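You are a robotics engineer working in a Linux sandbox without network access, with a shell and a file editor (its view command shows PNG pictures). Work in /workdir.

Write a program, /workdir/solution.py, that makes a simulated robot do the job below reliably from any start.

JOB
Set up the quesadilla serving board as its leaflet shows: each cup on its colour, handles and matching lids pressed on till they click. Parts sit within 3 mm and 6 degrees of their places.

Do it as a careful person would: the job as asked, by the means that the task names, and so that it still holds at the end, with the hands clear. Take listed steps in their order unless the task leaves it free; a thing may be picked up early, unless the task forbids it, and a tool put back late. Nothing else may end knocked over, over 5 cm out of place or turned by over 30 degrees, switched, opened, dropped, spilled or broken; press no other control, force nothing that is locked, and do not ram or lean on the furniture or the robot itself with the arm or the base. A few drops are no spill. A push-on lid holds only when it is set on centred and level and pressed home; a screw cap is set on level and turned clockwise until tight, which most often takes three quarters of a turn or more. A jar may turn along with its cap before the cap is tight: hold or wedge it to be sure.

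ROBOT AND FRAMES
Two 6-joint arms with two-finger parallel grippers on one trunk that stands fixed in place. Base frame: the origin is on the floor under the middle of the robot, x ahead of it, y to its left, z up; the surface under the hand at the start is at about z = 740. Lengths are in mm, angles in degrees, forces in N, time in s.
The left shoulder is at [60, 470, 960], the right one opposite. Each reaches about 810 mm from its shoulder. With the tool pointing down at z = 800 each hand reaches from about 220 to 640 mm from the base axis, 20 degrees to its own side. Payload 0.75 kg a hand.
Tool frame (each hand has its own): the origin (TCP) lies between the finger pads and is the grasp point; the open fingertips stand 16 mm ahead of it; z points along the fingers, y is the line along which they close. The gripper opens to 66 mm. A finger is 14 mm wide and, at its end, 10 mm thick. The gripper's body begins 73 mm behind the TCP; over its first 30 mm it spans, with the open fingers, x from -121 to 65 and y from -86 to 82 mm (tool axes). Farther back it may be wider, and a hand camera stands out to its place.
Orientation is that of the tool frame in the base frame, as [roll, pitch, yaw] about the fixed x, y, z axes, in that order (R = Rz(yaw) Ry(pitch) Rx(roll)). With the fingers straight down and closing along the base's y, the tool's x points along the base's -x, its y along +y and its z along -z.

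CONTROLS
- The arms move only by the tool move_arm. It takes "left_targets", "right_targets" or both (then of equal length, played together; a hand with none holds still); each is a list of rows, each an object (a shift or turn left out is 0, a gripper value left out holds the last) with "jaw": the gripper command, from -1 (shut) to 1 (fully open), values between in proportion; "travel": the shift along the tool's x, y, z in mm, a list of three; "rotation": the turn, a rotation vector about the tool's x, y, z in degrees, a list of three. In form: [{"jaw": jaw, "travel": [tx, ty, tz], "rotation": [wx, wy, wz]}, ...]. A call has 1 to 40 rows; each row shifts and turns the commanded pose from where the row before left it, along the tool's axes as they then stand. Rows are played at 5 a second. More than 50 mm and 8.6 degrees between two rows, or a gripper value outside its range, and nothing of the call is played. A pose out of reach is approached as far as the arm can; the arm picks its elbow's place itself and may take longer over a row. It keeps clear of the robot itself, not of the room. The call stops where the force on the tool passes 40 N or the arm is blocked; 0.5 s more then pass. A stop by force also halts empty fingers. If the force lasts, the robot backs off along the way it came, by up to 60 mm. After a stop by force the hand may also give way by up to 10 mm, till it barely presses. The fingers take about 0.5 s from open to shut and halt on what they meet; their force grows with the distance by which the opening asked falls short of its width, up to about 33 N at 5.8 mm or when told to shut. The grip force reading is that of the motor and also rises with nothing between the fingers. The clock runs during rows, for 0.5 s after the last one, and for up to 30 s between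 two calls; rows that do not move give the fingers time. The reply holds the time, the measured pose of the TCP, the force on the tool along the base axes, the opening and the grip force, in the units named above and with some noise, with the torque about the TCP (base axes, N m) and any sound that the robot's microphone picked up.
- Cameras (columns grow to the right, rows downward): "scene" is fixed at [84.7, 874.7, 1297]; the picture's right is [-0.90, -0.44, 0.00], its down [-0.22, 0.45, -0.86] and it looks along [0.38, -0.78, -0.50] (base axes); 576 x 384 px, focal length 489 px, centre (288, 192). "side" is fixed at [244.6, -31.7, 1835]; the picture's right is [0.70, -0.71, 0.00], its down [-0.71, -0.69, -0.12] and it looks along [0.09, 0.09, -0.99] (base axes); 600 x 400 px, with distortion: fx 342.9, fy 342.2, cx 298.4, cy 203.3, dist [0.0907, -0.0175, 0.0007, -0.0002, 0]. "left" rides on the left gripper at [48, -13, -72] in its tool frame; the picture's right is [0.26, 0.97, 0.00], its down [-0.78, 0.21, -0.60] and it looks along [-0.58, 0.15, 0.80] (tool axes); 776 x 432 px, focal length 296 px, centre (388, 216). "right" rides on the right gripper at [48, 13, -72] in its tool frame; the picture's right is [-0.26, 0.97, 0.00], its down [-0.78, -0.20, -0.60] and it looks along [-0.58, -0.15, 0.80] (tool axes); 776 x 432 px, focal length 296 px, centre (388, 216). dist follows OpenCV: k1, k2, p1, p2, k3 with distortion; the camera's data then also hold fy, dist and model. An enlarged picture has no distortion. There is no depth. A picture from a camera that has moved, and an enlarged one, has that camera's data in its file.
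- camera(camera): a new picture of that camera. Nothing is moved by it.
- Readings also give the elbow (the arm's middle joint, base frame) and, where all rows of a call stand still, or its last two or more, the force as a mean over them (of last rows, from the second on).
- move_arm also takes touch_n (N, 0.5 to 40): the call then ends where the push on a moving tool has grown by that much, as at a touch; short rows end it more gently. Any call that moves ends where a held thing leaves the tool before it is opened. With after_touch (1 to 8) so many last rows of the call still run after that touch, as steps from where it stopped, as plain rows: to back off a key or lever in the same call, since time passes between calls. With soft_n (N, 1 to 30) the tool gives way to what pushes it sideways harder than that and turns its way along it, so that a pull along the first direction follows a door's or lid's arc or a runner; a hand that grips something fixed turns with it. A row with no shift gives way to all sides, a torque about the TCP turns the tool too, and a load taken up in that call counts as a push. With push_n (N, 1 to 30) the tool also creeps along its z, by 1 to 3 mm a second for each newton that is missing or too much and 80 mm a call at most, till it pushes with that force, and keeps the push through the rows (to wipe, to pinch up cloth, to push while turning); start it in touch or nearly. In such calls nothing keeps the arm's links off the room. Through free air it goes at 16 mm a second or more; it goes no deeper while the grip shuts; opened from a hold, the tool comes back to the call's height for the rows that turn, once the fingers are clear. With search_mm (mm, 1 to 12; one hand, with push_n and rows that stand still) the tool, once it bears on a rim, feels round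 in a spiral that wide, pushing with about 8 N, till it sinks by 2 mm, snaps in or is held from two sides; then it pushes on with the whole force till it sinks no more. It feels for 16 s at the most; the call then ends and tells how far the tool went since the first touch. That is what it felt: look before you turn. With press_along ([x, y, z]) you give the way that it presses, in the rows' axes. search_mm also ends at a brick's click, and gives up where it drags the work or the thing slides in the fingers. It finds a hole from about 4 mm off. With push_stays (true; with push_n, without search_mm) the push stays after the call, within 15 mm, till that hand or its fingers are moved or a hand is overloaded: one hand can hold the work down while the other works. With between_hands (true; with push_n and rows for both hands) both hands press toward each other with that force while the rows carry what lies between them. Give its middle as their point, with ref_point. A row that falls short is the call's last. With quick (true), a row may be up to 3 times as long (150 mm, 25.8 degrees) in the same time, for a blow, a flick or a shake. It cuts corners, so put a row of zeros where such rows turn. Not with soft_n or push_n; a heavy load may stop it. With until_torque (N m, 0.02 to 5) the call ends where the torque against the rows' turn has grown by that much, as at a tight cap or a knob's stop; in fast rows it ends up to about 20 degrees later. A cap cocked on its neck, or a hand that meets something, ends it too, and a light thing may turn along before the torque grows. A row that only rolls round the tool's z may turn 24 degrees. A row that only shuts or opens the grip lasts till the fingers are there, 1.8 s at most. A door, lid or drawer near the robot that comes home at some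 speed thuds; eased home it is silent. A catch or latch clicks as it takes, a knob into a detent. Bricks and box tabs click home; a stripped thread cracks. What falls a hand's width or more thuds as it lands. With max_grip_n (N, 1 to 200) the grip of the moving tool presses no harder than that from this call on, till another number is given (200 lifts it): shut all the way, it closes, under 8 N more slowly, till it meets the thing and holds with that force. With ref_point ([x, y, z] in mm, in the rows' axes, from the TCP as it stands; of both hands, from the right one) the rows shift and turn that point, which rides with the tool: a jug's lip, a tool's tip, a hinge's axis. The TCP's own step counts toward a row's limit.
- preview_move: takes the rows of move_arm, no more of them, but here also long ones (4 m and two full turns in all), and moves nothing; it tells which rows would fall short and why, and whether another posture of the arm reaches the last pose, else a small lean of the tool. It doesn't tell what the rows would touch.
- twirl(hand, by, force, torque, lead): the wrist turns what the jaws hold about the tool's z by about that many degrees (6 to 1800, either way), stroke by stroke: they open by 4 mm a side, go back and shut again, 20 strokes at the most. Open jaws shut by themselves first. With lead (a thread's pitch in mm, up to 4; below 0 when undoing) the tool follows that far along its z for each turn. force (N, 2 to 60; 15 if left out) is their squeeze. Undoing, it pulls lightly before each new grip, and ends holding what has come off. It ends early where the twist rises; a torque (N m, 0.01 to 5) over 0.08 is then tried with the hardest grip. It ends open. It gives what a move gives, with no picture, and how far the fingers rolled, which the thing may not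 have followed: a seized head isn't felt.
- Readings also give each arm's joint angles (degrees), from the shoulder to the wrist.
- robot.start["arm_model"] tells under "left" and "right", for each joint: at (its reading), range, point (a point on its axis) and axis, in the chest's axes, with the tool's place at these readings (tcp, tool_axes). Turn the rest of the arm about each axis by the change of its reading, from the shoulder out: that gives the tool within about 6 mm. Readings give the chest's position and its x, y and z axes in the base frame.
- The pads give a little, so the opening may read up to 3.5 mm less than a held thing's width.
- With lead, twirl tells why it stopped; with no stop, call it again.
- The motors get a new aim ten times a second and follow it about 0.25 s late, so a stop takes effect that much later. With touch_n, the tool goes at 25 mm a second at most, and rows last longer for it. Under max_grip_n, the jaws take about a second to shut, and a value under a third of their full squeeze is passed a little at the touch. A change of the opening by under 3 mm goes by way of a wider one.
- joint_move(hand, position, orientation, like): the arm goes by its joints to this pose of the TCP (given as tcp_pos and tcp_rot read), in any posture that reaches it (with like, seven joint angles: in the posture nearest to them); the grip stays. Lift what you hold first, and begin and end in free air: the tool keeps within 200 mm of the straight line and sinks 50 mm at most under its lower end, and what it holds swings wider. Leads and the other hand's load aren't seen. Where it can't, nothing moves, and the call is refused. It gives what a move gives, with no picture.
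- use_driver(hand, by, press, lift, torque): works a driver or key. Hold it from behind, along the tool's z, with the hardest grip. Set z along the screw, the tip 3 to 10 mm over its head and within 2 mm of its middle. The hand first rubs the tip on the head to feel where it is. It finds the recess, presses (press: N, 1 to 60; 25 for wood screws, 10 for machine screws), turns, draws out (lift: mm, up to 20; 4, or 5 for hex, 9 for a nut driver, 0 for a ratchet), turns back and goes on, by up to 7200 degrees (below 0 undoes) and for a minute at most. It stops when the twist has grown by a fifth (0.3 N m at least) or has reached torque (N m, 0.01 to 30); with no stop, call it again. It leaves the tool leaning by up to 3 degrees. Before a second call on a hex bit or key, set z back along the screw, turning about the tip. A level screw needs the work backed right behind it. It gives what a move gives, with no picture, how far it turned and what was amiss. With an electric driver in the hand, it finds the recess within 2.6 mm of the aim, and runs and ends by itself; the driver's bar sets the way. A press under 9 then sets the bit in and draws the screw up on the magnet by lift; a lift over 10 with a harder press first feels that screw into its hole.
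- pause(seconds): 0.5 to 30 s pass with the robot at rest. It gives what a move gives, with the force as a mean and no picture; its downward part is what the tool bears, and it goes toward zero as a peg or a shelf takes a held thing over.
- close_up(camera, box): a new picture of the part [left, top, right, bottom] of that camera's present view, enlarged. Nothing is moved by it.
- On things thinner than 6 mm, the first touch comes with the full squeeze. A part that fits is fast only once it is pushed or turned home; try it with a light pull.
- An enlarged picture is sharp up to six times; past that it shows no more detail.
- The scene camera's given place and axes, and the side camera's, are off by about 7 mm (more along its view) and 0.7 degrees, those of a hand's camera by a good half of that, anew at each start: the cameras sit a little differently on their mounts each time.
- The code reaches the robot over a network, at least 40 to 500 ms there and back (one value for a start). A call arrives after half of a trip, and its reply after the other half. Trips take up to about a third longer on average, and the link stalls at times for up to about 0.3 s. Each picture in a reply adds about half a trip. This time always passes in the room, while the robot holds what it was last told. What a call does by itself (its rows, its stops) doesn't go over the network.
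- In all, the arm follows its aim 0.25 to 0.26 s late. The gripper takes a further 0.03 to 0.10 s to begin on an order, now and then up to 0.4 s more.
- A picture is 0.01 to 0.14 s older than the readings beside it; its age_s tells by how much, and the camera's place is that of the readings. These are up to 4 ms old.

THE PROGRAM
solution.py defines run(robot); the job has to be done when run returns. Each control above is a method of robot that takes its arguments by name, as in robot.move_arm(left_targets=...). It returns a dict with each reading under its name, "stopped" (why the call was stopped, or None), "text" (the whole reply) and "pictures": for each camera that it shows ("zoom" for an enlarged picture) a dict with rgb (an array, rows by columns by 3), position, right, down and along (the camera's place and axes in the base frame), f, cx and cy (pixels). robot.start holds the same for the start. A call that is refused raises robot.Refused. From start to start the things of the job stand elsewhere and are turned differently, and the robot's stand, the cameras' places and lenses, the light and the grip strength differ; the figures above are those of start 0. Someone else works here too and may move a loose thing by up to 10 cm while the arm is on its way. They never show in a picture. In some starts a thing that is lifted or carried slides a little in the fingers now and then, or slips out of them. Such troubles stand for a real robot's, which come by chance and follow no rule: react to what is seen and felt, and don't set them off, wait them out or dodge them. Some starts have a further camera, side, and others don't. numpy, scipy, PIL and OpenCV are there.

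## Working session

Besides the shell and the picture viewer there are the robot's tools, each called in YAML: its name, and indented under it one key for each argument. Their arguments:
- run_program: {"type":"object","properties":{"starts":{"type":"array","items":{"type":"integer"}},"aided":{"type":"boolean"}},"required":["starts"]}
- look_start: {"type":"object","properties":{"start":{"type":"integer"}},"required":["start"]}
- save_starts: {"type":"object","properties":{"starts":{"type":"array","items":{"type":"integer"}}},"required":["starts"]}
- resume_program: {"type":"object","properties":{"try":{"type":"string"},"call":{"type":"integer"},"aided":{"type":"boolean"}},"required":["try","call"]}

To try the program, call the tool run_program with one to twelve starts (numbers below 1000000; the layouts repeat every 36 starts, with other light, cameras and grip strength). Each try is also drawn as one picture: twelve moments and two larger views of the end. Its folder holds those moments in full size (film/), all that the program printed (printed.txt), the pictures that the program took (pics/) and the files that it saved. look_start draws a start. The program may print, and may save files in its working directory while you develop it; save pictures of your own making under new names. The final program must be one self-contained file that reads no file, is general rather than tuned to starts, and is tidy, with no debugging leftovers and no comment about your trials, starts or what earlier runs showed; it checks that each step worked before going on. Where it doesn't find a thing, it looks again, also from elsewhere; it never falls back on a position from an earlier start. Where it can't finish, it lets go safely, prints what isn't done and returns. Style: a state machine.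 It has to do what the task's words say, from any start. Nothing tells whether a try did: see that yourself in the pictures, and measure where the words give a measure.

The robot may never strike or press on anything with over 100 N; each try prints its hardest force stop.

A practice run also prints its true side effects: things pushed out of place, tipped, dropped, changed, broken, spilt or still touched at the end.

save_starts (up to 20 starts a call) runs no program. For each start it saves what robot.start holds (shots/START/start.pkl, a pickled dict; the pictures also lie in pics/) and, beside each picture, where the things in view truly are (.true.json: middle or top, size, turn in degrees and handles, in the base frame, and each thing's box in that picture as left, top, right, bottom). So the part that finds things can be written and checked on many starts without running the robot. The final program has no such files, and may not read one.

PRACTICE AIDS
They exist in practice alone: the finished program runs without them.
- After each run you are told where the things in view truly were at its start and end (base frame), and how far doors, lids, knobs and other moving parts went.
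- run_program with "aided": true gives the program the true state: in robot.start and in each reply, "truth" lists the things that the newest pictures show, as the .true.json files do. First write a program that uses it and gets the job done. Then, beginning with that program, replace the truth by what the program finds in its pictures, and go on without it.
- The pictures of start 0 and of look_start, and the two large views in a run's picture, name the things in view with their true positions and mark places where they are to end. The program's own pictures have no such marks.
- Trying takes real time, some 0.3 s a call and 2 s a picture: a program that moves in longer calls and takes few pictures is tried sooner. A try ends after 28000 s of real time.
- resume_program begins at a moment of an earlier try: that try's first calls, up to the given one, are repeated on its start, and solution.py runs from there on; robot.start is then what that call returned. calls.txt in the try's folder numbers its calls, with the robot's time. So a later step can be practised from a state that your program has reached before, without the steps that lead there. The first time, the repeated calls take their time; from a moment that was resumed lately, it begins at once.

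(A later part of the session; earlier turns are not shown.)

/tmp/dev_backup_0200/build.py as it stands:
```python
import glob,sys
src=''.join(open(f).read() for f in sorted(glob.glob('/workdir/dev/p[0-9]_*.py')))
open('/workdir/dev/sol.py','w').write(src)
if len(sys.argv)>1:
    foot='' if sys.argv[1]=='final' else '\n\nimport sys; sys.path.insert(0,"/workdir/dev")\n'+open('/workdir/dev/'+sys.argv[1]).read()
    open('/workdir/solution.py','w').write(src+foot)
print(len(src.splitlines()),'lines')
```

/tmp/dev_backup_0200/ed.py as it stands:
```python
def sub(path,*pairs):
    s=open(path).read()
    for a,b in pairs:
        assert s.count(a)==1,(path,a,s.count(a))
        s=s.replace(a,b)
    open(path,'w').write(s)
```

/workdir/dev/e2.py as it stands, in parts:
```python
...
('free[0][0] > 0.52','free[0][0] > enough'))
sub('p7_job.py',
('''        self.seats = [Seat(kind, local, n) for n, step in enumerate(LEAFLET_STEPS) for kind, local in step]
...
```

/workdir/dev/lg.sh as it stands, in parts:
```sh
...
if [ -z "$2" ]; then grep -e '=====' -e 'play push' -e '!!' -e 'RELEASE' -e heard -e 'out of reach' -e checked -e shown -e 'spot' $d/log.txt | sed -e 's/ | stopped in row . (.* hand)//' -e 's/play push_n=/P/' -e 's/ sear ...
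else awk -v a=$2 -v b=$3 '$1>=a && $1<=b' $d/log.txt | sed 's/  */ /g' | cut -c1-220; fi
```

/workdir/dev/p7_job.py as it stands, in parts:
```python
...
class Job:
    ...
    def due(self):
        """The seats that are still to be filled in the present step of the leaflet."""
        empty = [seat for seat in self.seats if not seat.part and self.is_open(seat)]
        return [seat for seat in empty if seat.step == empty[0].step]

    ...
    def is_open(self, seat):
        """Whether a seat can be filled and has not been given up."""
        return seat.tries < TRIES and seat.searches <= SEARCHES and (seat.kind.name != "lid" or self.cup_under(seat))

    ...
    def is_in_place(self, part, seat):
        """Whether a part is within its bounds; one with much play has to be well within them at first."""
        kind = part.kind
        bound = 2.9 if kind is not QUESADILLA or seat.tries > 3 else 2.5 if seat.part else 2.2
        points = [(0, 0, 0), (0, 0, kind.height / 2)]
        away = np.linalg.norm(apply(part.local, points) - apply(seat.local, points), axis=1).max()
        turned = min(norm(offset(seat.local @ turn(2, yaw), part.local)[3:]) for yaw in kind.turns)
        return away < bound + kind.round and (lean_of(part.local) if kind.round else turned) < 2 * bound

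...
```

```bash
cd /workdir/dev; for s in 169 97 55 127 53 54 56 57; do echo == $s; grep -e "checked spoon" -e "STRAIGHTEN" -e "===== spoon" -e "shown spoon" -e '!!' /workdir/runs/037_start$s/log.txt | sed 's/  */ /g' | grep -v quesadilla | cut -c1-100; done
```

```text
== 169
326 !! GRASP: the right arm did not get there: stopped in row 6 (right hand): the held thing left th
455 !! GRASP: the fingers missed the red lid
488 ===== spoon from [368.9 282.8 743.8] to [105.0 -63.0] RELAY left cost 1.4 lean 16 open 31
524 checked spoon [ 0.0 0.0 -0.0 -0.3 0.3 1.9] - 
524 ===== spoon from [395.4 -39.6 748.4] to [105.0 63.0] right cost 2.7 lean 32 open 31
563 checked spoon [ 0.2 0.4 -0.1 -0.1 0.3 -0.9] ok 
563 ===== spoon from [368.5 332.8 744.2] to [105.0 0.0] left cost 2.7 lean 32 open 31
603 checked spoon [-0.0 0.1 0.0 -0.3 0.7 -0.1] ok 
603 ===== spoon from [368.3 382.9 744.3] to [105.0 -63.0] left cost 1.4 lean 24 open 31
626 !! INSERT: the spoon does not go down into its place
638 shown spoon [ 3.1 -0.3 1.8 -0.9 -6.0 -0.0]
666 checked spoon [-0.1 0.2 -0.1 -0.3 -0.5 1.1] ok 
815 checked spoon [-0.1 0.2 -0.1 -0.3 -0.6 2.5] ok 
815 checked spoon [-0.0 0.1 0.0 -0.4 0.7 -0.0] ok 
815 checked spoon [ 0.2 0.6 -0.1 -0.1 0.3 -2.1] ok 
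820 !! 820 calls 1099
== 97
455 ===== spoon from [366.2 285.5 743.6] to [105.0 -63.0] RELAY left cost 1.4 lean 16 open 31
491 checked spoon [-0.1 0.1 -0.0 -0.4 -0.0 -0.1] - 
491 ===== spoon from [397.2 -39.1 748.6] to [105.0 63.0] right cost 2.8 lean 32 open 31
528 checked spoon [ 0.2 0.4 -0.3 -0.6 0.4 0.5] ok 
528 ===== spoon from [366.3 335.4 744.4] to [105.0 0.0] left cost 2.7 lean 32 open 31
569 checked spoon [-0.0 -0.0 0.1 -0.3 0.5 -1.0] ok 
569 ===== spoon from [366.0 385.9 744.3] to [105.0 -63.0] left cost 1.4 lean 16 open 31
606 checked spoon [-0.1 0.1 0.1 4.0 -1.2 1.8] NOT OK 
606 ===== spoon from [397.2 -39.1 748.7] to [105.0 -63.0] right cost 0.1 lean 8 open 31
617 -- STRAIGHTEN
636 checked spoon [-0.0 -0.2 0.1 0.3 -0.1 0.7] ok 
649 !! GRASP: the left arm did not get there: stopped in row 6 (left hand): the held thing left the 
942 checked spoon [-0.0 -0.2 0.1 0.5 -0.1 1.0] ok 
942 checked spoon [-0.1 0.0 0.1 -0.5 0.6 -1.0] ok 
942 checked spoon [ 0.2 0.6 -0.2 -0.1 0.2 0.9] ok 
947 !! 947 calls 1333
== 55
308 !! INSERT: the divider does not go down into its place
544 ===== spoon from [367.6 86.8 744.1] to [105.0 63.0] right cost 1.7 lean 24 open 31
565 !! INSERT: the spoon does not go down into its place
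577 shown spoon [-9.2 0.2 4.1 0.2 11.2 0.0]
604 checked spoon [-0.0 0.1 0.1 0.0 -1.0 0.9] ok 
604 ===== spoon from [368.2 138.3 744.9] to [105.0 0.0] right cost 3.9 lean 40 open 31
641 checked spoon [-0.0 0.1 -0.0 0.5 -0.7 -0.8] ok 
641 ===== spoon from [366.5 186.3 745.6] to [ 50.0 -80.0] RELAY left cost 0.0 lean 0 open 31
672 ===== spoon from [367.0 86.7 744.2] to [105.0 -63.0] right cost 1.9 lean 24 open 31
699 !! INSERT: the spoon does not go down into its place
711 shown spoon [-1.1 0.1 6.6 -0.2 4.1 0.0]
745 checked spoon [-0.3 -0.2 0.2 -0.0 -4.8 1.0] NOT OK 
745 ===== spoon from [ 371.9 -235.7 747.9] to [105.0 -63.0] right cost 0.0 lean 0 open 31
753 -- STRAIGHTEN
770 checked spoon [ 0.0 0.2 0.0 0.1 0.0 -0.4] ok 
1078 checked spoon [ 0.1 0.3 0.1 0.2 0.0 -1.1] ok 
1078 checked spoon [-0.1 0.2 0.0 0.7 -0.7 -0.3] ok 
1078 checked spoon [ 0.0 -0.0 0.2 -0.2 -0.7 0.9] ok 
1083 !! 1083 calls 1578
== 127
494 ===== spoon from [365.4 85.2 744.0] to [105.0 63.0] right cost 1.6 lean 24 open 31
516 !! INSERT: the spoon does not go down into its place
528 shown spoon [-3.9 -0.0 5.9 0.0 9.4 0.0]
554 checked spoon [ 0.0 0.2 0.2 0.2 -0.3 0.1] ok 
554 ===== spoon from [366.6 136.2 744.7] to [105.0 0.0] right cost 3.8 lean 40 open 31
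599 checked spoon [ 0.0 0.2 0.0 0.4 0.0 -2.1] ok 
599 ===== spoon from [365.6 185.3 745.1] to [ 50.0 -80.0] RELAY left cost 0.0 lean 0 open 31
628 ===== spoon from [364.0 85.4 744.1] to [105.0 -63.0] right cost 1.8 lean 24 open 31
670 checked spoon [ 0.0 0.1 0.1 0.0 -0.1 -0.6] ok 
1029 checked spoon [ 0.2 0.3 0.1 0.3 0.2 -1.6] ok 
1029 checked spoon [ 0.0 0.5 0.1 0.6 0.2 -2.4] ok 
1029 checked spoon [ 0.0 -0.0 0.2 -0.2 0.1 0.4] ok 
1034 !! 1034 calls 1461
== 53
403 ===== spoon from [301.6 343.3 744.3] to [105.0 63.0] left cost 3.6 lean 32 open 31
428 !! INSERT: the spoon does not go down into its place
440 shown spoon [-2.6 0.8 4.8 0.7 4.1 0.0]
469 checked spoon [ 0.0 -0.0 0.1 0.3 0.1 -1.6] ok 
469 ===== spoon from [311.3 242.6 744.3] to [105.0 0.0] left cost 2.0 lean 24 open 31
504 checked spoon [ 0.1 -0.1 0.1 0.0 0.4 -1.0] ok 
504 ===== spoon from [306.9 293.1 744.8] to [105.0 -63.0] left cost 1.1 lean 16 open 31
540 checked spoon [-0.0 -0.0 0.0 -0.3 -0.0 0.0] ok 
698 checked spoon [ 0.0 0.0 -0.0 -0.1 0.4 0.0] ok 
698 checked spoon [ 0.2 -0.3 0.1 -0.2 0.3 -1.1] ok 
698 checked spoon [-0.0 0.1 0.1 1.1 0.2 1.1] ok 
703 !! 703 calls 1040
== 54
443 ===== spoon from [308.5 186.5 743.8] to [105.0 63.0] right cost 6.4 lean 40 open 31
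484 checked spoon [ 0.0 0.1 0.2 0.1 -0.4 -3.0] ok 
484 ===== spoon from [307.7 287.3 744.4] to [105.0 0.0] left cost 5.7 lean 40 open 31
521 checked spoon [ 0.1 -0.2 0.2 -0.5 0.7 -0.8] ok 
521 ===== spoon from [306.7 236.1 744.3] to [105.0 -63.0] left cost 3.0 lean 32 open 31
556 checked spoon [ 0.0 -0.1 0.1 -0.4 0.3 -1.5] ok 
714 checked spoon [ 0.1 0.1 0.0 -0.1 0.5 0.3] ok 
714 checked spoon [ 0.1 -0.0 0.2 -0.2 0.5 0.9] ok 
714 checked spoon [ 0.0 -0.1 0.2 -0.1 -0.4 -2.6] ok 
719 !! 719 calls 987
== 56
447 ===== spoon from [311.2 137.0 743.2] to [105.0 63.0] right cost 2.2 lean 32 open 31
487 checked spoon [ 0.0 0.2 0.2 0.1 -0.6 1.3] ok 
487 ===== spoon from [310.4 188.3 745.1] to [105.0 0.0] right cost 6.1 lean 40 open 31
525 checked spoon [ 0.0 0.0 0.1 0.6 0.3 -0.5] ok 
525 ===== spoon from [310.2 238.3 745.2] to [ 50.0 -80.0] RELAY left cost 0.0 lean 0 open 31
553 ===== spoon from [310.4 137.8 743.8] to [105.0 -63.0] right cost 2.9 lean 32 open 31
592 checked spoon [ 0.0 0.2 0.2 -0.1 -0.7 1.3] ok 
826 checked spoon [-0.1 0.2 0.1 0.1 -0.4 0.0] ok 
826 checked spoon [-0.0 -0.0 0.1 0.8 0.1 0.5] ok 
826 checked spoon [ 0.1 -0.0 0.2 -0.1 -0.5 0.5] ok 
831 !! 831 calls 1329
== 57
405 ===== spoon from [306.4 396.9 743.3] to [105.0 63.0] left cost 3.1 lean 32 open 31
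447 checked spoon [-0.1 0.1 -0.0 -0.3 0.2 -0.8] ok 
447 ===== spoon from [307.7 296.3 744.1] to [105.0 0.0] left cost 1.5 lean 16 open 31
486 checked spoon [-0.1 -0.1 -0.0 -0.5 0.0 -0.2] ok 
486 ===== spoon from [305.9 345.9 743.9] to [105.0 -63.0] left cost 0.7 lean 8 open 31
521 checked spoon [-0.0 0.0 0.0 -0.2 0.5 0.0] ok 
711 checked spoon [0.0 0.3 0.0 0.1 0.6 0.3] ok 
711 checked spoon [-0.3 0.1 0.0 -0.4 0.2 0.2] ok 
711 checked spoon [-0.4 0.5 0.0 0.6 0.2 2.6] ok 
716 !! 716 calls 930
```

```bash
cd /workdir/dev; cat p1_geom.py
```

```text
import collections
import enum
import functools
import itertools
import re

import cv2
import numpy as np
from scipy.optimize import least_squares
from scipy.spatial import ConvexHull
from scipy.spatial.transform import Rotation

# ---------------------------------------------------------------- geometry (mm, degrees)

RAD = np.pi / 180
GRAIN = 0.75
UP = np.array([0.0, 0.0, 1.0])
DOWN = np.diag([-1.0, 1.0, -1.0])


def rot(vector):
    return Rotation.from_rotvec(np.asarray(vector, float) * RAD).as_matrix()


def rotvec(R):
    return Rotation.from_matrix(R[..., :3, :3]).as_rotvec() / RAD


def turn(axis, angle):
    """The 4x4 turn about coordinate axis 0, 1 or 2."""
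    T, c, s = np.eye(4), np.cos(angle * RAD), np.sin(angle * RAD)
    i, j = (axis + 1) % 3, (axis + 2) % 3
    T[i, i], T[i, j], T[j, i], T[j, j] = c, -s, s, c
    return T


def pose(R=None, p=(0, 0, 0)):
    T = np.eye(4)
    if R is not None:
        T[:3, :3] = R
    T[:3, 3] = p
    return T


def shift(x=0.0, y=0.0, z=0.0):
    return pose(None, (x, y, z))


def flat(x, y, z, yaw=0.0):
    return shift(x, y, z) @ turn(2, yaw)


def inv(T):
    return pose(T[:3, :3].T, -T[:3, :3].T @ T[:3, 3])


def apply(T, points):
    return np.asarray(points, float) @ T[:3, :3].T + T[:3, 3]


def nudge(T, d):
    """T shifted by d[:3] and turned by d[3:], both in its own axes."""
    return T @ pose(rot(d[3:]), d[:3])


def offset(A, B):
    """The nudge that takes A to B."""
    D = inv(A) @ B
    return np.r_[D[:3, 3], rotvec(D)]


def yaw_of(T):
    return np.arctan2(T[1, 0], T[0, 0]) / RAD


def lean_of(T):
    return np.arccos(np.clip(T[2, 2], -1, 1)) / RAD


def norm(v):
    return float(np.linalg.norm(v))


def apart(A, B):
    return norm((A - B)[:2, 3])


def unit(v):
    return v / (np.linalg.norm(v, axis=-1, keepdims=True) + 1e-12)


# ---------------------------------------------------------------- arm kinematics

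HANDS = ("left", "right")
SIDE, OTHER = {"left": 1, "right": -1}, {"left": "right", "right": "left"}
SHOULDER = {hand: np.array([60.0, 470.0 * SIDE[hand], 960.0]) for hand in HANDS}
UPPER_ARM, FOREARM, HAND_LENGTH = 305.85, 300.0, 199.7
REACH = 597.0


def forward(hand, q):
    T = pose(None, SHOULDER[hand]) @ turn(2, q[0]) @ turn(1, q[1]) @ shift(UPPER_ARM)
    T = T @ turn(1, q[2]) @ shift(FOREARM) @ turn(0, q[3]) @ turn(1, q[4]) @ turn(0, q[5])
    return T @ shift(HAND_LENGTH) @ turn(1, 90)


def wrist(hand, T):
    """The wrist's centre, seen from the shoulder."""
    return T[..., :3, 3] - HAND_LENGTH * T[..., :3, 2] - SHOULDER[hand]


def inverse(hand, T):
    w = wrist(hand, T)
    cos = np.clip((w @ w - UPPER_ARM ** 2 - FOREARM ** 2) / (2 * UPPER_ARM * FOREARM), -1, 1)
    elbow = np.arccos(cos)
    pitch = -np.arctan2(w[2], norm(w[:2])) - np.arctan2(FOREARM * np.sin(elbow), UPPER_ARM + FOREARM * cos)
    q = np.array([np.arctan2(w[1], w[0]), pitch, elbow]) / RAD
    M = (turn(2, q[0]) @ turn(1, q[1] + q[2])).T @ pose(T[:3, :3]) @ turn(1, -90)
    rest = [np.arctan2(M[1, 0], -M[2, 0]), np.arccos(np.clip(M[0, 0], -1, 1)), np.arctan2(M[0, 1], M[0, 2])]
    return np.r_[q, np.array(rest) / RAD]


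def nominal_mount(hand):
    """The hand camera's frame (right, down, along) in the tool frame, before calibration."""
    s = SIDE[hand]
    U, _, V = np.linalg.svd([[0.256 * s, -0.7757, -0.5768], [0.9667, 0.2054 * s, 0.1528 * s], [0, -0.5966, 0.8024]])
    return pose(U @ V, (48.2, -12.8 * s, -72.6))


# ---------------------------------------------------------------- shapes

class Solid:
    """A convex piece: its corners, its planes, and samples along its edges."""

    def __init__(self, points, step=2.0, drawn=True):
        points = np.asarray(points, float)
        hull = ConvexHull(points)
        self.corners = points[hull.vertices]
        self.planes = np.unique(hull.equations.round(4), axis=0)
        self.centre = (self.corners.min(0) + self.corners.max(0)) / 2
        self.radius = np.linalg.norm(self.corners - self.centre, axis=1).max()
        rows = []
        for i, facet in enumerate(hull.simplices if drawn else []):
            for k, j in enumerate(hull.neighbors[i]):
                n1, n2 = hull.equations[i, :3], hull.equations[j, :3]
                if j > i and n1 @ n2 < 0.9995:
                    a, b = points[np.delete(facet, k)]
                    count = max(1, round(norm(b - a) / step))
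                    rows += [np.r_[a + (b - a) * (m + 0.5) / count, unit(b - a), n1, n2, norm(b - a) / count / step]
                             for m in range(count)]
        self.edges = np.array(rows).reshape(-1, 13)
        self.struts = points[np.vstack([hull.simplices[:, :2], hull.simplices[:, 1:], hull.simplices[:, ::2]])]

    def depth(self, points):
        """How far each point lies outside (negative: inside), by the nearest plane."""
        return (points @ self.planes[:, :3].T + self.planes[:, 3]).max(1)

    def hides(self, eye, points, margin):
        """Which points are hidden from the eye by this piece, grown by the margin."""
        rays = points - eye
        along = np.clip(rays @ (self.centre - eye) / (rays * rays).sum(1), 0, 1)
        near = np.linalg.norm(eye + along[:, None] * rays - self.centre, axis=1) < self.radius + margin + 1
        if near.any():
            start = self.planes[:, :3] @ eye + self.planes[:, 3] - margin
            slope = rays[near] @ self.planes[:, :3].T
            t = -start / np.where(np.abs(slope) < 1e-9, 1e-9, slope)
            enter = np.where(slope < 0, t, 0).max(1)
            near[near] = enter < np.where(slope >= 0, t, 1).min(1).clip(None, 1)
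        return near


def box(x0, x1, y0, y1, z0, z1):
    return np.array([(x, y, z) for x in (x0, x1) for y in (y0, y1) for z in (z0, z1)], float)


def ring(radius, count):
    a = np.arange(count) * 2 * np.pi / count
    return np.c_[radius * np.cos(a), radius * np.sin(a), 0 * a]


def lathe(profile, sides=32, x=0.0, y=0.0):
    a = np.arange(sides) * 2 * np.pi / sides
    grow = 2 / (1 + np.cos(np.pi / sides))
    return np.vstack([np.c_[x + r * grow * np.cos(a), y + r * grow * np.sin(a), z + 0 * a] for r, z in profile])


def slab(outline, thickness):
    """An outline in the x-z plane, thickened along y."""
    return np.array([(x, y, z) for x, z in outline for y in (-thickness / 2, thickness / 2)], float)


def loop(points, step, contrast=(0, 0, 0), weight=1.0, trim=0.0):
    """Marks along a closed outline on a level face: place, tangent, inward way, contrast, weight."""
    points, rows = np.asarray(points, float), []
    for a, b in zip(points, np.roll(points, -1, 0)):
        length, t = norm(b - a), unit(b - a)
        count = max(1, round((length - 2 * trim) / step))
        rows += [np.r_[a + t * (trim + (length - 2 * trim) * (m + 0.5) / count), t, np.cross(UP, t), contrast, weight]
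                 for m in range(count)]
    return np.array(rows)


def circle(x, y, z, r, step, contrast=(0, 0, 0), weight=1.0):
    sides = max(8, round(2 * np.pi * r / step))
    a = np.arange(sides) * 2 * np.pi / sides
    r = r / np.cos(np.pi / sides)
    return loop(np.c_[x + r * np.cos(a), y + r * np.sin(a), z + 0 * a], 1e3, contrast, weight)


class Shape:
    """Convex pieces with drawn marks on them. The contrast of an edge is the way in which the
    colour features change when going inward across it; all zero if that isn't known."""

    def __init__(self, solids, marks=(), contrast=(0, 0, 0), crease=0.5):
        self.solids, self.contrasts, self.crease = solids, np.broadcast_to(contrast, (len(solids), 3)), crease
        self.marks = np.vstack(marks) if len(marks) else np.zeros((0, 13))
        self.corners = np.vstack([s.corners for s in solids])
        self.middle = (self.corners.min(0) + self.corners.max(0)) / 2

    def skin(self):
        """Points on the surface, about 3 mm apart along the edges."""
        points = np.vstack([np.linspace(a, b, 2 + int(norm(b - a) / 3)) for s in self.solids for a, b in s.struts])
        return points[np.unique(np.floor(points / 3), axis=0, return_index=True)[1]]

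    def hull(self):
        """Some of the corners, which span nearly as much as all of them."""
        ways = unit(np.random.default_rng(0).normal(size=(150, 3)))
        corners = self.corners[np.unique((ways @ self.corners.T).argmax(1))]
        return corners[np.unique(np.round(corners / 7), axis=0, return_index=True)[1]]

    def hides(self, eye, points, margin):
        hidden = np.zeros(len(points), bool)
        for solid in self.solids:
            hidden |= solid.hides(eye, points, margin)
        return hidden

    def seen_marks(self, eye):
        marks = self.marks[self.marks[:, 2] < eye[2]]
        return marks[~self.hides(eye, marks[:, :3], -0.3)]

    def outline(self, eye):
        """All edge samples that can be seen from the eye, in the form of marks."""
        found = [self.seen_marks(eye)]
        for solid, contrast in zip(self.solids, self.contrasts):
            E = solid.edges
            front1, front2 = (((eye - E[:, :3]) * E[:, k:k + 3]).sum(1) > 0 for k in (6, 9))
            rim = front1 != front2
            keep = rim | (front1 & front2 & ((E[:, 6:9] * E[:, 9:12]).sum(1) < 0.6) & (self.crease > 0))
            E, rim = E[keep], rim[keep]
            seen, backed = np.ones(len(E), bool), np.zeros(len(E), bool)
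            beyond = E[:, :3] + 100 * unit(E[:, :3] - eye)
            for other in self.solids:
                if other is not solid and len(E):
                    seen &= ~other.hides(eye, E[:, :3], 0.2)
                    backed |= other.hides(eye, beyond, 0.0)
            free = rim & ~backed
            marks = np.c_[E[:, :6], -(E[:, 6:9] + E[:, 9:12]), free[:, None] * contrast,
                          E[:, 12] * np.where(free, 1.0, self.crease)]
            found.append(marks[seen & (marks[:, 12] > 0)])
        return np.vstack(found)


def moved(shape, A, B):
    """How far a shape's corners move, at the most, from one pose to another."""
    return np.linalg.norm(apply(A, shape.corners) - apply(B, shape.corners), axis=1).max()


class Group:
    """Shapes that stand fixed to each other, each with its pose in the group's frame. The first counts most."""

    def __init__(self, members):
        self.members = members
        self.corners = np.vstack([apply(T, shape.corners) for shape, T in members])

    def outline(self, eye):
        found = []
        for i, (shape, T) in enumerate(self.members):
            marks = shape.outline(apply(inv(T), eye))
            marks = np.c_[apply(T, marks[:, :3]), marks[:, 3:6] @ T[:3, :3].T, marks[:, 6:9] @ T[:3, :3].T, marks[:, 9:]]
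            found.append(np.c_[marks[:, :12], marks[:, 12] * (0.4 if i else 1), np.full(len(marks), i)])
        marks = np.vstack(found)
        for i, (shape, T) in enumerate(self.members):
            back = inv(T)
            marks = marks[~shape.hides(apply(back, eye), apply(back, marks[:, :3]), 0.3) | (marks[:, 13] == i)]
        return marks[:, :13]


# ---------------------------------------------------------------- pictures and model fitting

def camera_frame(picture):
    U, _, V = np.linalg.svd(np.array([picture["right"], picture["down"], picture["along"]]).T)
    return pose(U @ V, picture["position"])


class View:
    """A picture with its camera frame and its colour features (brightness, redness, yellowness)."""

    def __init__(self, picture, frame, blockers=()):
        self.frame, self.blockers = frame, list(blockers)
        self.f, self.centre = picture["f"], np.array([picture["cx"], picture["cy"]]) - 0.5
        rgb = picture["rgb"].astype(np.float32)
        self.size = np.array(rgb.shape[1::-1])
        rgb /= max(np.percentile(rgb[::4, ::4].mean(2), 88), 8.0)
        log = np.log(rgb + 0.06)
        light = 2 * np.sqrt(rgb @ np.float32([0.3, 0.59, 0.11]) + 0.01)
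        self.features = np.dstack([light, 0.7 * (log[..., 0] - log[..., 1]), 0.7 * (log[..., 1] - log[..., 2])])
        self.classes = {}

    @property
    def eye(self):
        return self.frame[:3, 3]

    @functools.lru_cache(maxsize=10)
    def smooth(self, sigma):
        return cv2.GaussianBlur(self.features, (0, 0), sigma)

    def free(self):
        return self.uncovered(self.blockers)

    def uncovered(self, shapes):
        """The pixels that none of the shapes, each at its pose, covers."""
        mask = np.ones(self.size[::-1], np.uint8)
        for shape, T in shapes:
            for solid in shape.solids:
                corners = apply(T, solid.corners)
                if ((corners - self.eye) @ self.frame[:3, 2]).max() > 0:
                    hull = cv2.convexHull(self.project(corners).clip(-3e4, 3e4).astype(np.int32))
                    cv2.fillConvexPoly(mask, hull, 0)
        return cv2.erode(mask, np.ones((7, 7)))

    def project(self, points):
        X = apply(inv(self.frame), points)
        return self.centre + self.f * X[..., :2] / np.maximum(X[..., 2:], 1.0)

    def cast(self, pixels, z):
        """Where the rays through the pixels meet the level plane at height z."""
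        pixels = np.asarray(pixels, float)
        rays = np.c_[(pixels - self.centre) / self.f, np.ones(len(pixels))] @ self.frame[:3, :3].T
        return self.eye + rays * ((z - self.eye[2]) / np.minimum(rays[:, 2], -1e-3))[:, None]

    def sees(self, points, blockers=(), margin=1.5):
        uv = self.project(points)
        seen = ((uv > 3) & (uv < self.size - 4)).all(1) & ((points - self.eye) @ self.frame[:3, 2] > 15)
        for shape, T in self.blockers + list(blockers):
            if seen.any():
                back = inv(T)
                seen[seen] = ~shape.hides(apply(back, self.eye), apply(back, points[seen]), margin)
        return seen

    def sample(self, pixels, sigma=0.6):
        return cv2.remap(self.smooth(round(sigma * 5) / 5), np.atleast_3d(pixels).astype(np.float32), None, cv2.INTER_LINEAR,
                         borderMode=cv2.BORDER_REPLICATE)


class Edges:
    """The edges that a shape at a pose should show in a view, and how they move when it is nudged.
    They are measured in grains: pixels, or more than that where a pixel is finer than the shapes are true."""

    def __init__(self, view, shape, T, blockers):
        marks = shape.outline(apply(inv(T), view.eye))
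        self.total = marks[:, 12].sum()
        marks = marks[view.sees(apply(T, marks[:, :3]), blockers)]
        self.view, self.marks, self.contrast = view, marks, marks[:, 9:12]
        M = inv(view.frame) @ T
        X, R = apply(M, marks[:, :3]), M[:3, :3]
        self.uv = view.centre + view.f * X[:, :2] / X[:, 2:]
        tangent = marks[:, 3:6] @ R.T
        tangent = tangent[:, :2] - X[:, :2] / X[:, 2:] * tangent[:, 2:]
        self.weight = marks[:, 12] * np.clip(1.5 * np.linalg.norm(tangent, axis=1), 0, 1)
        self.tangent = unit(tangent)
        normal = self.tangent[:, ::-1] * (1, -1)
        slope = np.c_[normal, -(normal * X[:, :2]).sum(1) / X[:, 2]] * (view.f / X[:, 2:]) @ R
        inward = np.where((slope * marks[:, 6:9]).sum(1) < 0, -1.0, 1.0)[:, None]
        grain = np.clip(GRAIN * view.f / X[:, 2:], 1, 2.4)
        self.normal, slope = normal * inward * grain, slope * inward / grain
        self.tangent, self.blur = self.tangent * grain, 0.6 * np.median(grain) if len(X) else 0.6
        self.jacobian = np.c_[slope, np.cross(marks[:, :3], slope) * RAD]

    def responses(self, half, step):
        """Edge strength along each sample's normal, at 2 * half + 1 places."""
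        k = np.arange(-half - 1, half + 2) * step
        line = self.uv[:, None] + k[None, :, None] * self.normal[:, None]
        along = 1.3 * step * self.tangent[:, None]
        values = sum(self.view.sample(line + s * along, self.blur * step) for s in (-1, 0, 1)) / 3
        change = (values[:, 2:] - values[:, :-2]) / 2
        strength = np.linalg.norm(change, axis=2)
        signed = (change * self.contrast[:, None]).sum(2)
        known = self.contrast.any(1)[:, None]
        inside = ((line > 0) & (line < self.view.size - 1)).all(2)[:, 1:-1]
        return np.where(known, np.sqrt(np.clip(signed, 0, None) * strength), strength) * inside


class Fit:
    """A fitted pose with its support (share of the seen edges found) and its information matrix."""

    def __init__(self, T, support=0.0, seen=0.0, share=0.0, information=None):
        self.T, self.support, self.seen, self.share = T, support, seen, share
        self.information = np.zeros((6, 6)) if information is None else information


def search(edges, spread, start, rng):
    """The best nudge (in standard deviations) over whole response profiles, by cross-entropy search."""
    moves = np.hstack([e.jacobian.T for e in edges]).T @ spread
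    step = float(np.clip(np.percentile(np.linalg.norm(moves, axis=1), 80) / 8, 1.0, 6.0))
    half = 30
    table = np.vstack([e.responses(half, step) for e in edges])
    table = table / (table + 0.04)
    table = (table - table.mean(1, keepdims=True)) * np.concatenate([e.weight for e in edges])[:, None]
    table[:, [0, -1]] = 0
    pick = rng.permutation(len(table))[:350]
    table, moves = table[pick].astype(np.float32), (moves[pick] / step).astype(np.float32)
    rows = np.arange(len(table)) * table.shape[1]
    scale = np.abs(table).max(1).sum() + 1e-6

    def score(z):
        index = np.clip(z.astype(np.float32) @ moves.T + (half + 0.5), 0, 2 * half).astype(np.int32)
        return table.ravel()[index + rows].sum(1) / scale - 0.006 * ((z + start) ** 2).sum(1)

    n = spread.shape[1]
    z = np.vstack([np.zeros(n), rng.normal(size=(4000, n)) * rng.choice([0.4, 0.9, 1.4], (4000, 1)) - start])
    for width in (0.35, 0.2, 0.12, 0.07, 0.04):
        elite = z[np.argsort(-score(z))[:24]]
        z = np.vstack([elite, np.repeat(elite, 30, 0) + rng.normal(size=(720, n)) * width])
    return z[np.argmax(score(z))], step


def track(views, shape, T, sigma, blockers=(), coarse=True):
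    """Fits a shape to one or more views. sigma holds the prior's standard deviations of a nudge
    of T, or is a matrix whose columns are such nudges."""
    sigma = np.asarray(sigma, float)
    spread = np.diag(sigma)[:, sigma > 0] if sigma.ndim == 1 else sigma
    z, rng, step = np.zeros(spread.shape[1]), np.random.default_rng(0), 1.0

    def edges_now():
        found = [Edges(view, shape, nudge(T, spread @ z), blockers) for view in views]
        return [e for e in found if len(e.uv)]

    for narrow in (1.0, 0.35) if coarse else ():
        edges = edges_now()
        if sum(len(e.uv) for e in edges) < 8:
            return Fit(T)
        dz, step = search(edges, spread * narrow, z * (narrow == 1), rng)
        z = z + dz * narrow
    for half, step in ((4, min(max(step, 1.5), 3.0)), (4, 1.0), (3, 1.0)):
        edges = edges_now()
        if sum(len(e.uv) for e in edges) < 8:
            return Fit(T)
        table = np.vstack([e.responses(half, step) for e in edges])
        rows = np.arange(len(table))
        peak = (table * np.exp(-0.5 * (np.arange(-half, half + 1) / half) ** 2))[:, 1:-1].argmax(1) + 1
        a, b, c = table[rows, peak - 1], table[rows, peak], table[rows, peak + 1]
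        found = (peak - half + np.clip((a - c) / (2 * (a - 2 * b + c) - 1e-9), -1, 1)) * step
        weight = np.concatenate([e.weight for e in edges])
        quality = b ** 2 / (b ** 2 + 0.02 ** 2) * (b > 0.9 * np.maximum(a, c))
        J = np.vstack([e.jacobian for e in edges])
        A, dz = J @ spread, 0 * z
        for _ in range(6):
            agree = quality / (1 + ((found - A @ dz) / (0.45 * half * step)) ** 2) ** 2
            w = weight * agree * min(1.0, 60 / weight.sum())
            dz = np.linalg.solve(A.T @ (A * w[:, None]) + np.eye(len(z)), A.T @ (w * found) - z)
        z = z + dz
    seen = sum(e.marks[:, 12].sum() for e in edges)
    return Fit(nudge(T, spread @ z), float(weight @ agree / weight.sum()), float(weight.sum()),
               float(seen / sum(e.total for e in edges)), J.T @ (J * w[:, None]))
```

```bash
cd /workdir/dev; cat p3_seeing.py
```

```text
# ---------------------------------------------------------------- finding things

class Plan:
    """A level grid over a part of the table, onto which views are laid."""

    def __init__(self, x0, x1, y0, y1, cell):
        self.cell, self.corner = cell, np.array([x0, y0], float)
        self.y, self.x = np.mgrid[y0:y1:cell, x0:x1:cell]

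    def lay(self, view, image, z):
        """The image as it lies on the plane at height z, and where that plane is in sight."""
        points = np.stack([self.x, self.y, z + 0 * self.x], -1)
        pixels = view.project(points).astype(np.float32)
        ahead = (points - view.eye) @ view.frame[:3, 2] > 30
        free = cv2.remap(view.free, pixels, None, cv2.INTER_NEAREST, borderValue=0) * ahead
        return cv2.remap(image, pixels, None, cv2.INTER_LINEAR, borderMode=cv2.BORDER_REPLICATE), free.astype(np.float32)

    def cover(self, image, points, value, margin=0.0):
        """Sets the cells of an image that lie under some points, or within a margin of them."""
        points = (points[:, None] + ring(margin, 8)).reshape(-1, 3)
        cv2.fillConvexPoly(image, cv2.convexHull(np.rint((points[:, :2] - self.corner) / self.cell).astype(np.int32)), value)

    def correlate(self, maps, points, weights, yaw):
        """For each place of a turned pattern of points: the sum of the maps under them, with their weights."""
        cells = np.rint(apply(turn(2, yaw), points)[:, :2] / self.cell).astype(int)
        half = np.abs(cells).max()
        total = 0
        for image, weight in zip(maps, weights):
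            kernel = np.zeros((2 * half + 1, 2 * half + 1), np.float32)
            np.add.at(kernel, (cells[:, 1] + half, cells[:, 0] + half), weight)
            total = total + cv2.filter2D(image, -1, kernel, borderType=cv2.BORDER_CONSTANT)
        return total

    def sample(self, image, points):
        cells = np.float32((points[..., :2] - self.corner) / self.cell)
        return cv2.remap(image, cells, None, cv2.INTER_NEAREST, borderMode=cv2.BORDER_REPLICATE)

    def summits(self, scores, labels, count, apart):
        """The best scores in a stack of maps, each with its place and the label of its map."""
        scores = np.array(scores)
        best, found = scores.max(0), []
        for _ in range(count):
            row, column = np.unravel_index(best.argmax(), best.shape)
            x, y = self.x[row, column], self.y[row, column]
            found.append((float(best[row, column]), (x, y), labels[scores[:, row, column].argmax()]))
            best[np.hypot(self.x - x, self.y - y) < apart] = -np.inf
        return found

    def peaks(self, scores, yaws, z, count, apart):
        """The best poses in a stack of score maps, one for each yaw."""
        return [(score, flat(*place, z, yaw)) for score, place, yaw in self.summits(scores, yaws, count, apart)]


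def sweep_board(view, plan, yaws, marks, z=BOARD_Z):
    """Poses at which the board's marks match the slopes of brightness and redness in a view."""
    image, free = plan.lay(view, view.smooth(1.0), z - 2)
    image, free = cv2.GaussianBlur(image, (0, 0), 1.0), cv2.erode(free, np.ones((3, 3)))
    maps = []
    for channel in (0, 1):
        slope = [cv2.Sobel(image[..., channel], -1, *order) / 8 for order in ((1, 0), (0, 1))]
        maps += [s / (np.hypot(*slope) + 0.05) * free for s in slope]
    scores = []
    for yaw in yaws:
        inward = apply(turn(2, yaw), marks[:, 6:9])
        weights = [inward[:, axis] * marks[:, 9 + channel] * marks[:, 12] for channel in (0, 1) for axis in (0, 1)]
        scores.append(plan.correlate(maps, marks[:, :3], weights, yaw) / marks[:, 12].sum())
    return plan.peaks(scores, yaws, z, 4, 20)


def fit_board(view, guess, doubt):
    """Fits the board in a view from a hand whose own pose is in doubt."""
    return track([view], BOARD.shape, guess, about(view.tool, guess, doubt * np.array([8, 8, 8, 2.5, 2.5, 2.5])))


def spot_board(view, guesses):
    """Finds the board in a view from a hand that isn't calibrated yet, to which it may seem too high or too low."""
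    fits = [fit_board(view, guess, 1.0) for guess in guesses]
    for rise in (0, -18, 18, -36, 36):
        if not any(fit.support > 0.6 for fit in fits):
            poses = sweep_board(view, Plan(200, 640, -340, 340, 3.0), np.arange(0, 360, 4), BOARD.shape.marks, BOARD_Z + rise)
            fits += [fit_board(view, T, 1.0) for _, T in poses[:2]]
    return max(fits, key=lambda fit: fit.support)


def about(frame, T, sigma):
    """Nudges of T that amount to nudges of another frame with the given standard deviations."""
    D = inv(frame) @ T
    R, p = D[:3, :3].T, D[:3, 3]
    swing = np.cross(np.eye(3), p).T * RAD
    return np.block([[R, R @ swing], [np.zeros((3, 3)), R]]) * np.asarray(sigma, float)


class Calibration:
    """What turns one arm's readings into true poses: joint offsets, a last small nudge, the camera's mount."""

    SPREAD = np.array([1.5, 1.5, 1.5, 2.5, 2.5, 2.5, 1.0, 1.0, 1.0, 0.3, 0.3, 0.3])

    def __init__(self, hand):
        self.hand, self.values, self.mount = hand, np.zeros(12), nominal_mount(hand)

    def true(self, reading, values=None):
        values = self.values if values is None else values
        return nudge(forward(self.hand, inverse(self.hand, reading) + values[:6]), values[6:])

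    def reading(self, true):
        return forward(self.hand, inverse(self.hand, true @ inv(nudge(np.eye(4), self.values[6:]))) - self.values[:6])

    def view(self, picture, hand_shape):
        reading = camera_frame(picture) @ inv(nominal_mount(self.hand))
        tool = self.true(reading)
        view = View(picture, tool @ self.mount, [(hand_shape, tool)])
        view.reading, view.tool = reading, tool
        return view

    def fit_mount(self, picture, opening):
        """Finds the camera's place on the hand from the fingers' outline."""
        nominal = nominal_mount(self.hand)
        fit = track([View(picture, nominal)], fingers(opening, True), np.eye(4), [4, 3, 4, 0.35, 0.35, 0.35])
        if fit.support > 0.65:
            self.mount = inv(fit.T) @ nominal
        return fit.support > 0.65


class Sighting:
    """The board's pose in a hand's tool frame, at a reading of that arm."""

    def __init__(self, calibration, view, fit):
        self.calibration, self.reading, self.board = calibration, view.reading, inv(view.tool) @ fit.T
        noise = about(view.tool, fit.T, [0.4, 0.4, 0.4, 0.12, 0.12, 0.12])
        covariance = np.linalg.inv(fit.information + 1e-4 * np.eye(6)) + noise @ noise.T
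        self.whiten = np.linalg.cholesky(np.linalg.inv(covariance)).T


def calibrate(calibrations, sightings, board):
    """Adjusts both arms and the board's place to all sightings; returns the board and each sighting's misfit."""
    def misfits(x):
        placed = flat(x[0], x[1], BOARD_Z, x[2])
        values = {c: x[3 + 12 * i:15 + 12 * i] for i, c in enumerate(calibrations)}
        return np.array([s.whiten @ offset(s.calibration.true(s.reading, values[s.calibration]) @ s.board, placed)
                         for s in sightings])

    spread = np.tile(Calibration.SPREAD, len(calibrations))
    start = np.concatenate([[board[0, 3], board[1, 3], yaw_of(board)]] + [c.values for c in calibrations])
    x = least_squares(lambda x: np.r_[misfits(x).ravel(), x[3:] / spread], start, xtol=1e-5, ftol=1e-5).x
    for i, calibration in enumerate(calibrations):
        calibration.values = x[3 + 12 * i:15 + 12 * i]
    return flat(x[0], x[1], BOARD_Z, x[2]), np.sqrt((misfits(x) ** 2).mean(1))


def ramp(value, zero, one):
    return np.clip((value - zero) / (one - zero), 0, 1)


def colours(view):
    """How well each pixel fits each of the things' colours, judged against the table's colour in that view."""
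    if not view.classes:
        features = view.smooth(0.8)
        laid, free = Plan(280, 720, -520, 480, 6.0).lay(view, features, TABLE_Z)
        sample = laid[free > 0]
        if len(sample) > 100:
            sample = sample[(sample[:, 2] > 0.09) & (np.abs(sample[:, 1] - 0.13) < 0.14)
                            & (sample[:, 0] > 0.8 * np.percentile(sample[:, 0], 85))]
        table = np.median(sample, 0) if len(sample) > 60 else np.array([1.9, 0.14, 0.2])
        light, yellow = (features[..., 0] / table[0]) ** 2, features[..., 2] - table[2]
        red, ochre = features[..., 1] - max(table[1], 0.09), yellow - features[..., 1] + table[1]
        pale = ramp(yellow / table[2], -0.25, -0.55) * ramp(red, 0.08, 0.02) * ramp(red, -0.32, -0.24)
        classes = {
            "red": ramp(red, 0.3, 0.45) * ramp(yellow, 0.25, 0.1),
            "green": ramp(0.6 * yellow - red, 0.18, 0.3) * ramp(red, -0.05, -0.11) * ramp(yellow, -0.1, 0.02),
            "white": pale * ramp(light, 0.5, 0.75) * ramp(yellow, -0.42, -0.32),
            "grey": pale * ramp(light, 1.3, 1.05) * ramp(light, 0.3, 0.45) * ramp(red, -0.03, -0.09) * ramp(yellow, -0.31, -0.23),
            "black": ramp(light, 0.45, 0.3) * ramp(np.abs(red + 0.08), 0.2, 0.12) * ramp(yellow, 0.02, -0.06),
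            "bare": ramp(np.abs(yellow / table[2] - 0.05), 0.5, 0.35) * ramp(np.abs(red), 0.14, 0.1) * ramp(light, 0.3, 0.4),
            "dough": ramp(ochre, 0.025, 0.075) * ramp(red, -0.2, -0.14) * ramp(light, 0.15, 0.25),
            "orange": ramp(yellow / table[2], 0.6, 1.5) * ramp(red, -0.12, -0.04) * ramp(light, 0.25, 0.45),
        }
        view.classes = {name: fits.astype(np.float16) for name, fits in classes.items()}
    return view.classes


def patch(x0, x1, y0, y1, step=4.0):
    return np.array([(x, y, 0) for x in np.arange(x0, x1 + 0.1, step) for y in np.arange(y0, y1 + 0.1, step)])


def bar(x0, x1, y):
    """Points along both sides of a part, from x0 to x1 on either end."""
    return np.array([(x * sx, y * sy, 0) for x in np.arange(x0, x1 + 0.1, 3) for sx in (1, -1) for sy in (1, -1)])


DISC = np.vstack([ring(6, 6), ring(13, 12), ring(20, 18)])
# For each sort of thing: the yaws to try, and level layers (height, points with its colour, points without).
PATTERNS = {
    "cup": ((0,), [(28, DISC, ring(35, 30))]),
    "lid": ((0,), [(9, DISC, ring(33, 30))]),
    "handle": (range(0, 180, 8), [(35, bar(0, 45, 2), np.vstack([bar(0, 45, 17), bar(60, 66, 2)]))]),
    "quesadilla": (range(0, 180, 8), [(50, bar(0, 20, 1.5), bar(0, 20, 13)), (40, bar(28, 38, 1.5), bar(28, 38, 13)),
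                                      (24, bar(44, 50, 1.5), bar(60, 66, 1.5))]),
    "rack": (range(0, 360, 6), [(18, np.vstack([patch(-66, 66, -92, -48), bar(66, 69, 0), bar(66, 69, 20)]),
                                 np.vstack([patch(-70, 70, -108, -104), patch(80, 84, -95, 45), patch(-84, -80, -95, 45),
                                            patch(-70, 70, 56, 60)]))]),
}


def mosaic(views, plan, colour, z):
    """How well the colour fits each cell of a level plane, by the views that see it best."""
    total, weight = 0, 1e-3
    for view in views:
        image, free = plan.lay(view, colours(view)[colour].astype(np.float32), z)
        height = view.eye[2] - z
        distance = np.sqrt((plan.x - view.eye[0]) ** 2 + (plan.y - view.eye[1]) ** 2 + height ** 2)
        quality = free * (height / distance) ** 4 * (300 / distance) ** 2
        total, weight = total + image * quality, weight + quality
    return (total / weight).astype(np.float32)


def sweep_colour(views, plan, kind, count, floor=TABLE_Z):
    """The poses at which a thing's colour pattern fits best, with their scores."""
    yaws, layers = PATTERNS[kind.name]
    scores = 0
    for z, inside, outside in layers:
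        image = mosaic(views, plan, kind.colour, floor + z)
        weights = np.r_[np.full(len(inside), 1 / len(inside)), np.full(len(outside), -1 / len(outside))] / len(layers)
        scores = scores + np.array([plan.correlate([image], np.vstack([inside, outside]), [weights], yaw) for yaw in yaws])
    return plan.peaks(scores, yaws, floor, count, 20)


def silhouettes(view, image, points, width):
    """For many poses of a convex shape's corners: how well its outline holds in a colour, and fills with it."""
    uv = view.project(points).astype(np.float32)
    rim = np.take_along_axis(uv, (uv @ np.float32(ring(1, 16)[:, :2].T)).argmax(1)[..., None], 1)
    side = np.roll(rim, -1, 1) - rim
    length, out = np.linalg.norm(side, axis=2), unit(side[..., ::-1] * np.float32((1, -1))) * np.float32(width)

    def mean(pixels):
        return (cv2.remap(image, pixels, None, cv2.INTER_LINEAR, borderValue=0.2) * length).sum(1) / (length.sum(1) + 1e-6)
    contrast = sum(mean(rim + t * side - out) - mean(rim + t * side + out) for t in (0.17, 0.5, 0.83)) / 3
    return 0.65 * contrast + 0.35 * mean((rim + side / 2 + uv.mean(1, keepdims=True)) / 2)


def tumble(views, images, shape, place, floor, rng):
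    """The pose near a place, turned in any way, in which a shape's outline best fits the images of its colour."""
    corners, middle = shape.hull - shape.middle, shape.middle
    turned, centres = Rotation.from_quat(rng.normal(size=(4000, 4))), place + rng.normal(size=(4000, 3)) * (9, 9, 12)
    for blur in (6, 5, 4, 3.2, 2.6, 2.1, 1.7, 1.4, 1.2, 1.0, 1.0):
        points = corners @ turned.as_matrix().transpose(0, 2, 1) + centres[:, None]
        core = np.hstack([points, (points + centres[:, None]) / 2])
        scores = -0.1 * np.clip(floor(core) - 3 - core[..., 2], 0, 12).mean(1)
        for view, image in zip(views, images):
            width = blur * view.f / norm(view.eye - place)
            scores += silhouettes(view, cv2.GaussianBlur(image, (0, 0), 0.7 * width), points, 0.6 * width + 1.5) / len(views)
        order = np.argsort(-scores)
        best = float(scores[order[0]]), pose(turned[order[0]].as_matrix(), centres[order[0]]) @ shift(*-middle)
        kept = np.repeat(order[:100], 12)
        spread = blur * rng.uniform(0, 1, (len(kept), 1))
        turned = Rotation.from_rotvec(rng.normal(size=(len(kept), 3)) * spread * 2.5 * RAD) * turned[kept]
        centres = centres[kept] + rng.normal(size=(len(kept), 3)) * spread * 0.9
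    return best


ARCH = np.insert(ring(1, 80)[2:39, :2], 1, 0, axis=1)


def filling(view, T, facing):
    """The points along the filling of a quesadilla at T that face the camera by more than a given cosine."""
    points = apply(T, ARCH * (51.6, 0, 50.3))
    return points[(unit(view.eye - points) * (ARCH @ T[:3, :3].T)).sum(1) > facing]


def stripe(views, T, blockers):
    """For each seen point along the filling of a quesadilla at T: how clearly it is yellower than the tortillas."""
    found = []
    for view in views:
        points = filling(view, T, 0.25)
        seen = points[view.sees(points, blockers)]
        if len(seen):
            yellow = view.sample(view.project(seen + np.multiply.outer([-6.8, -2, 0, 2, 6.8], T[:3, 1])[:, None]))[..., 2]
            found += list(ramp(yellow[1:4].max(0) - yellow[[0, 4]].max(0), 0.03, 0.12))
    return found


def likeness(a, b, T):
    """How alike two views from a hand show the specks in the filling of a quesadilla, held at T in the first."""
    mask = cv2.polylines(np.zeros_like(a.free), [a.project(filling(a, T, 0.45)).astype(np.int32)], False, 1, 15)
    mask *= cv2.erode(a.free, np.ones((21, 21)), borderValue=0)
    A, B = (np.ascontiguousarray(view.smooth(1.0)[..., 0]) for view in (a, b))
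    specks = cv2.goodFeaturesToTrack(A, 10, 0.08, 9, mask=mask, blockSize=7)
    if specks is None:
        return 1.0
    return np.median([cv2.matchTemplate(B[y - 9:y + 10, x - 9:x + 10], A[y - 7:y + 8, x - 7:x + 8], cv2.TM_CCOEFF_NORMED).max()
                      for x, y in specks.reshape(-1, 2).astype(int)])


def best_views(views, shape, T, count, blockers=()):
    """The views that show most of a shape, most closely and from above."""
    points = apply(T, shape.corners[::max(1, len(shape.corners) // 24)])

    def worth(view):
        ray = view.eye - points.mean(0)
        return view.sees(points, blockers).mean() ** 3 * (ray[2] / norm(ray)) / max(norm(ray), 150)
    ranked = sorted(((worth(view), i) for i, view in enumerate(views)), reverse=True)[:count]
    return [views[i] for value, i in ranked if value > 0.25 * ranked[0][0] and value > 1e-4]
```

```bash
cd /workdir/dev; cp -r /workdir/dev /tmp/dev_backup_0525; cat > e.py <<'EOF'
from ed import sub
sub('p1_geom.py',('import collections\nimport enum','''"""Sets up the quesadilla serving board in its leaflet's order: handles, dividers, cups, lids, spoons, quesadillas.

Each arm is calibrated by views of the board, and the parts are found by fitting their shapes to the pictures of the
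hand cameras. The state machine, Job, then takes one part after another to its seat, and checks by touch, sound and
sight that it is there.
"""
import collections
import enum'''))
sub('p7_job.py',('else 2.5 if seat.part else 2.2','else 2.3 if seat.part else 2.0'))
EOF
python e.py; python build.py final; python - <<'EOF'
import ast,sys
src=open('/workdir/solution.py').read(); t=ast.parse(src)
names=[n.id for n in ast.walk(t) if isinstance(n,ast.Name)]+[n.attr for n in ast.walk(t) if isinstance(n,ast.Attribute)]
import collections; c=collections.Counter(names)
for n in ast.walk(t):
    if isinstance(n,(ast.FunctionDef,ast.ClassDef)) and c[n.name]==0 and not n.name.startswith('__'): print('unused def',n.name)
for n in t.body:
    if isinstance(n,ast.Assign):
        for x in ast.walk(n.targets[0]):
            if isinstance(x,ast.Name) and c[x.id]<2: print('unused const',x.id)
print(max(len(l) for l in src.splitlines()), 'open(' in src.replace('is_open(',''))
EOF
```

```text
2270 lines
unused def cast
unused def choose
unused def approach
unused def grasp
unused def pass_on
unused def show
unused def align
unused def straighten
unused def release
unused def square
unused def withdraw
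unused def check
unused def recover
unused def inspect
unused def finish
136 False
```

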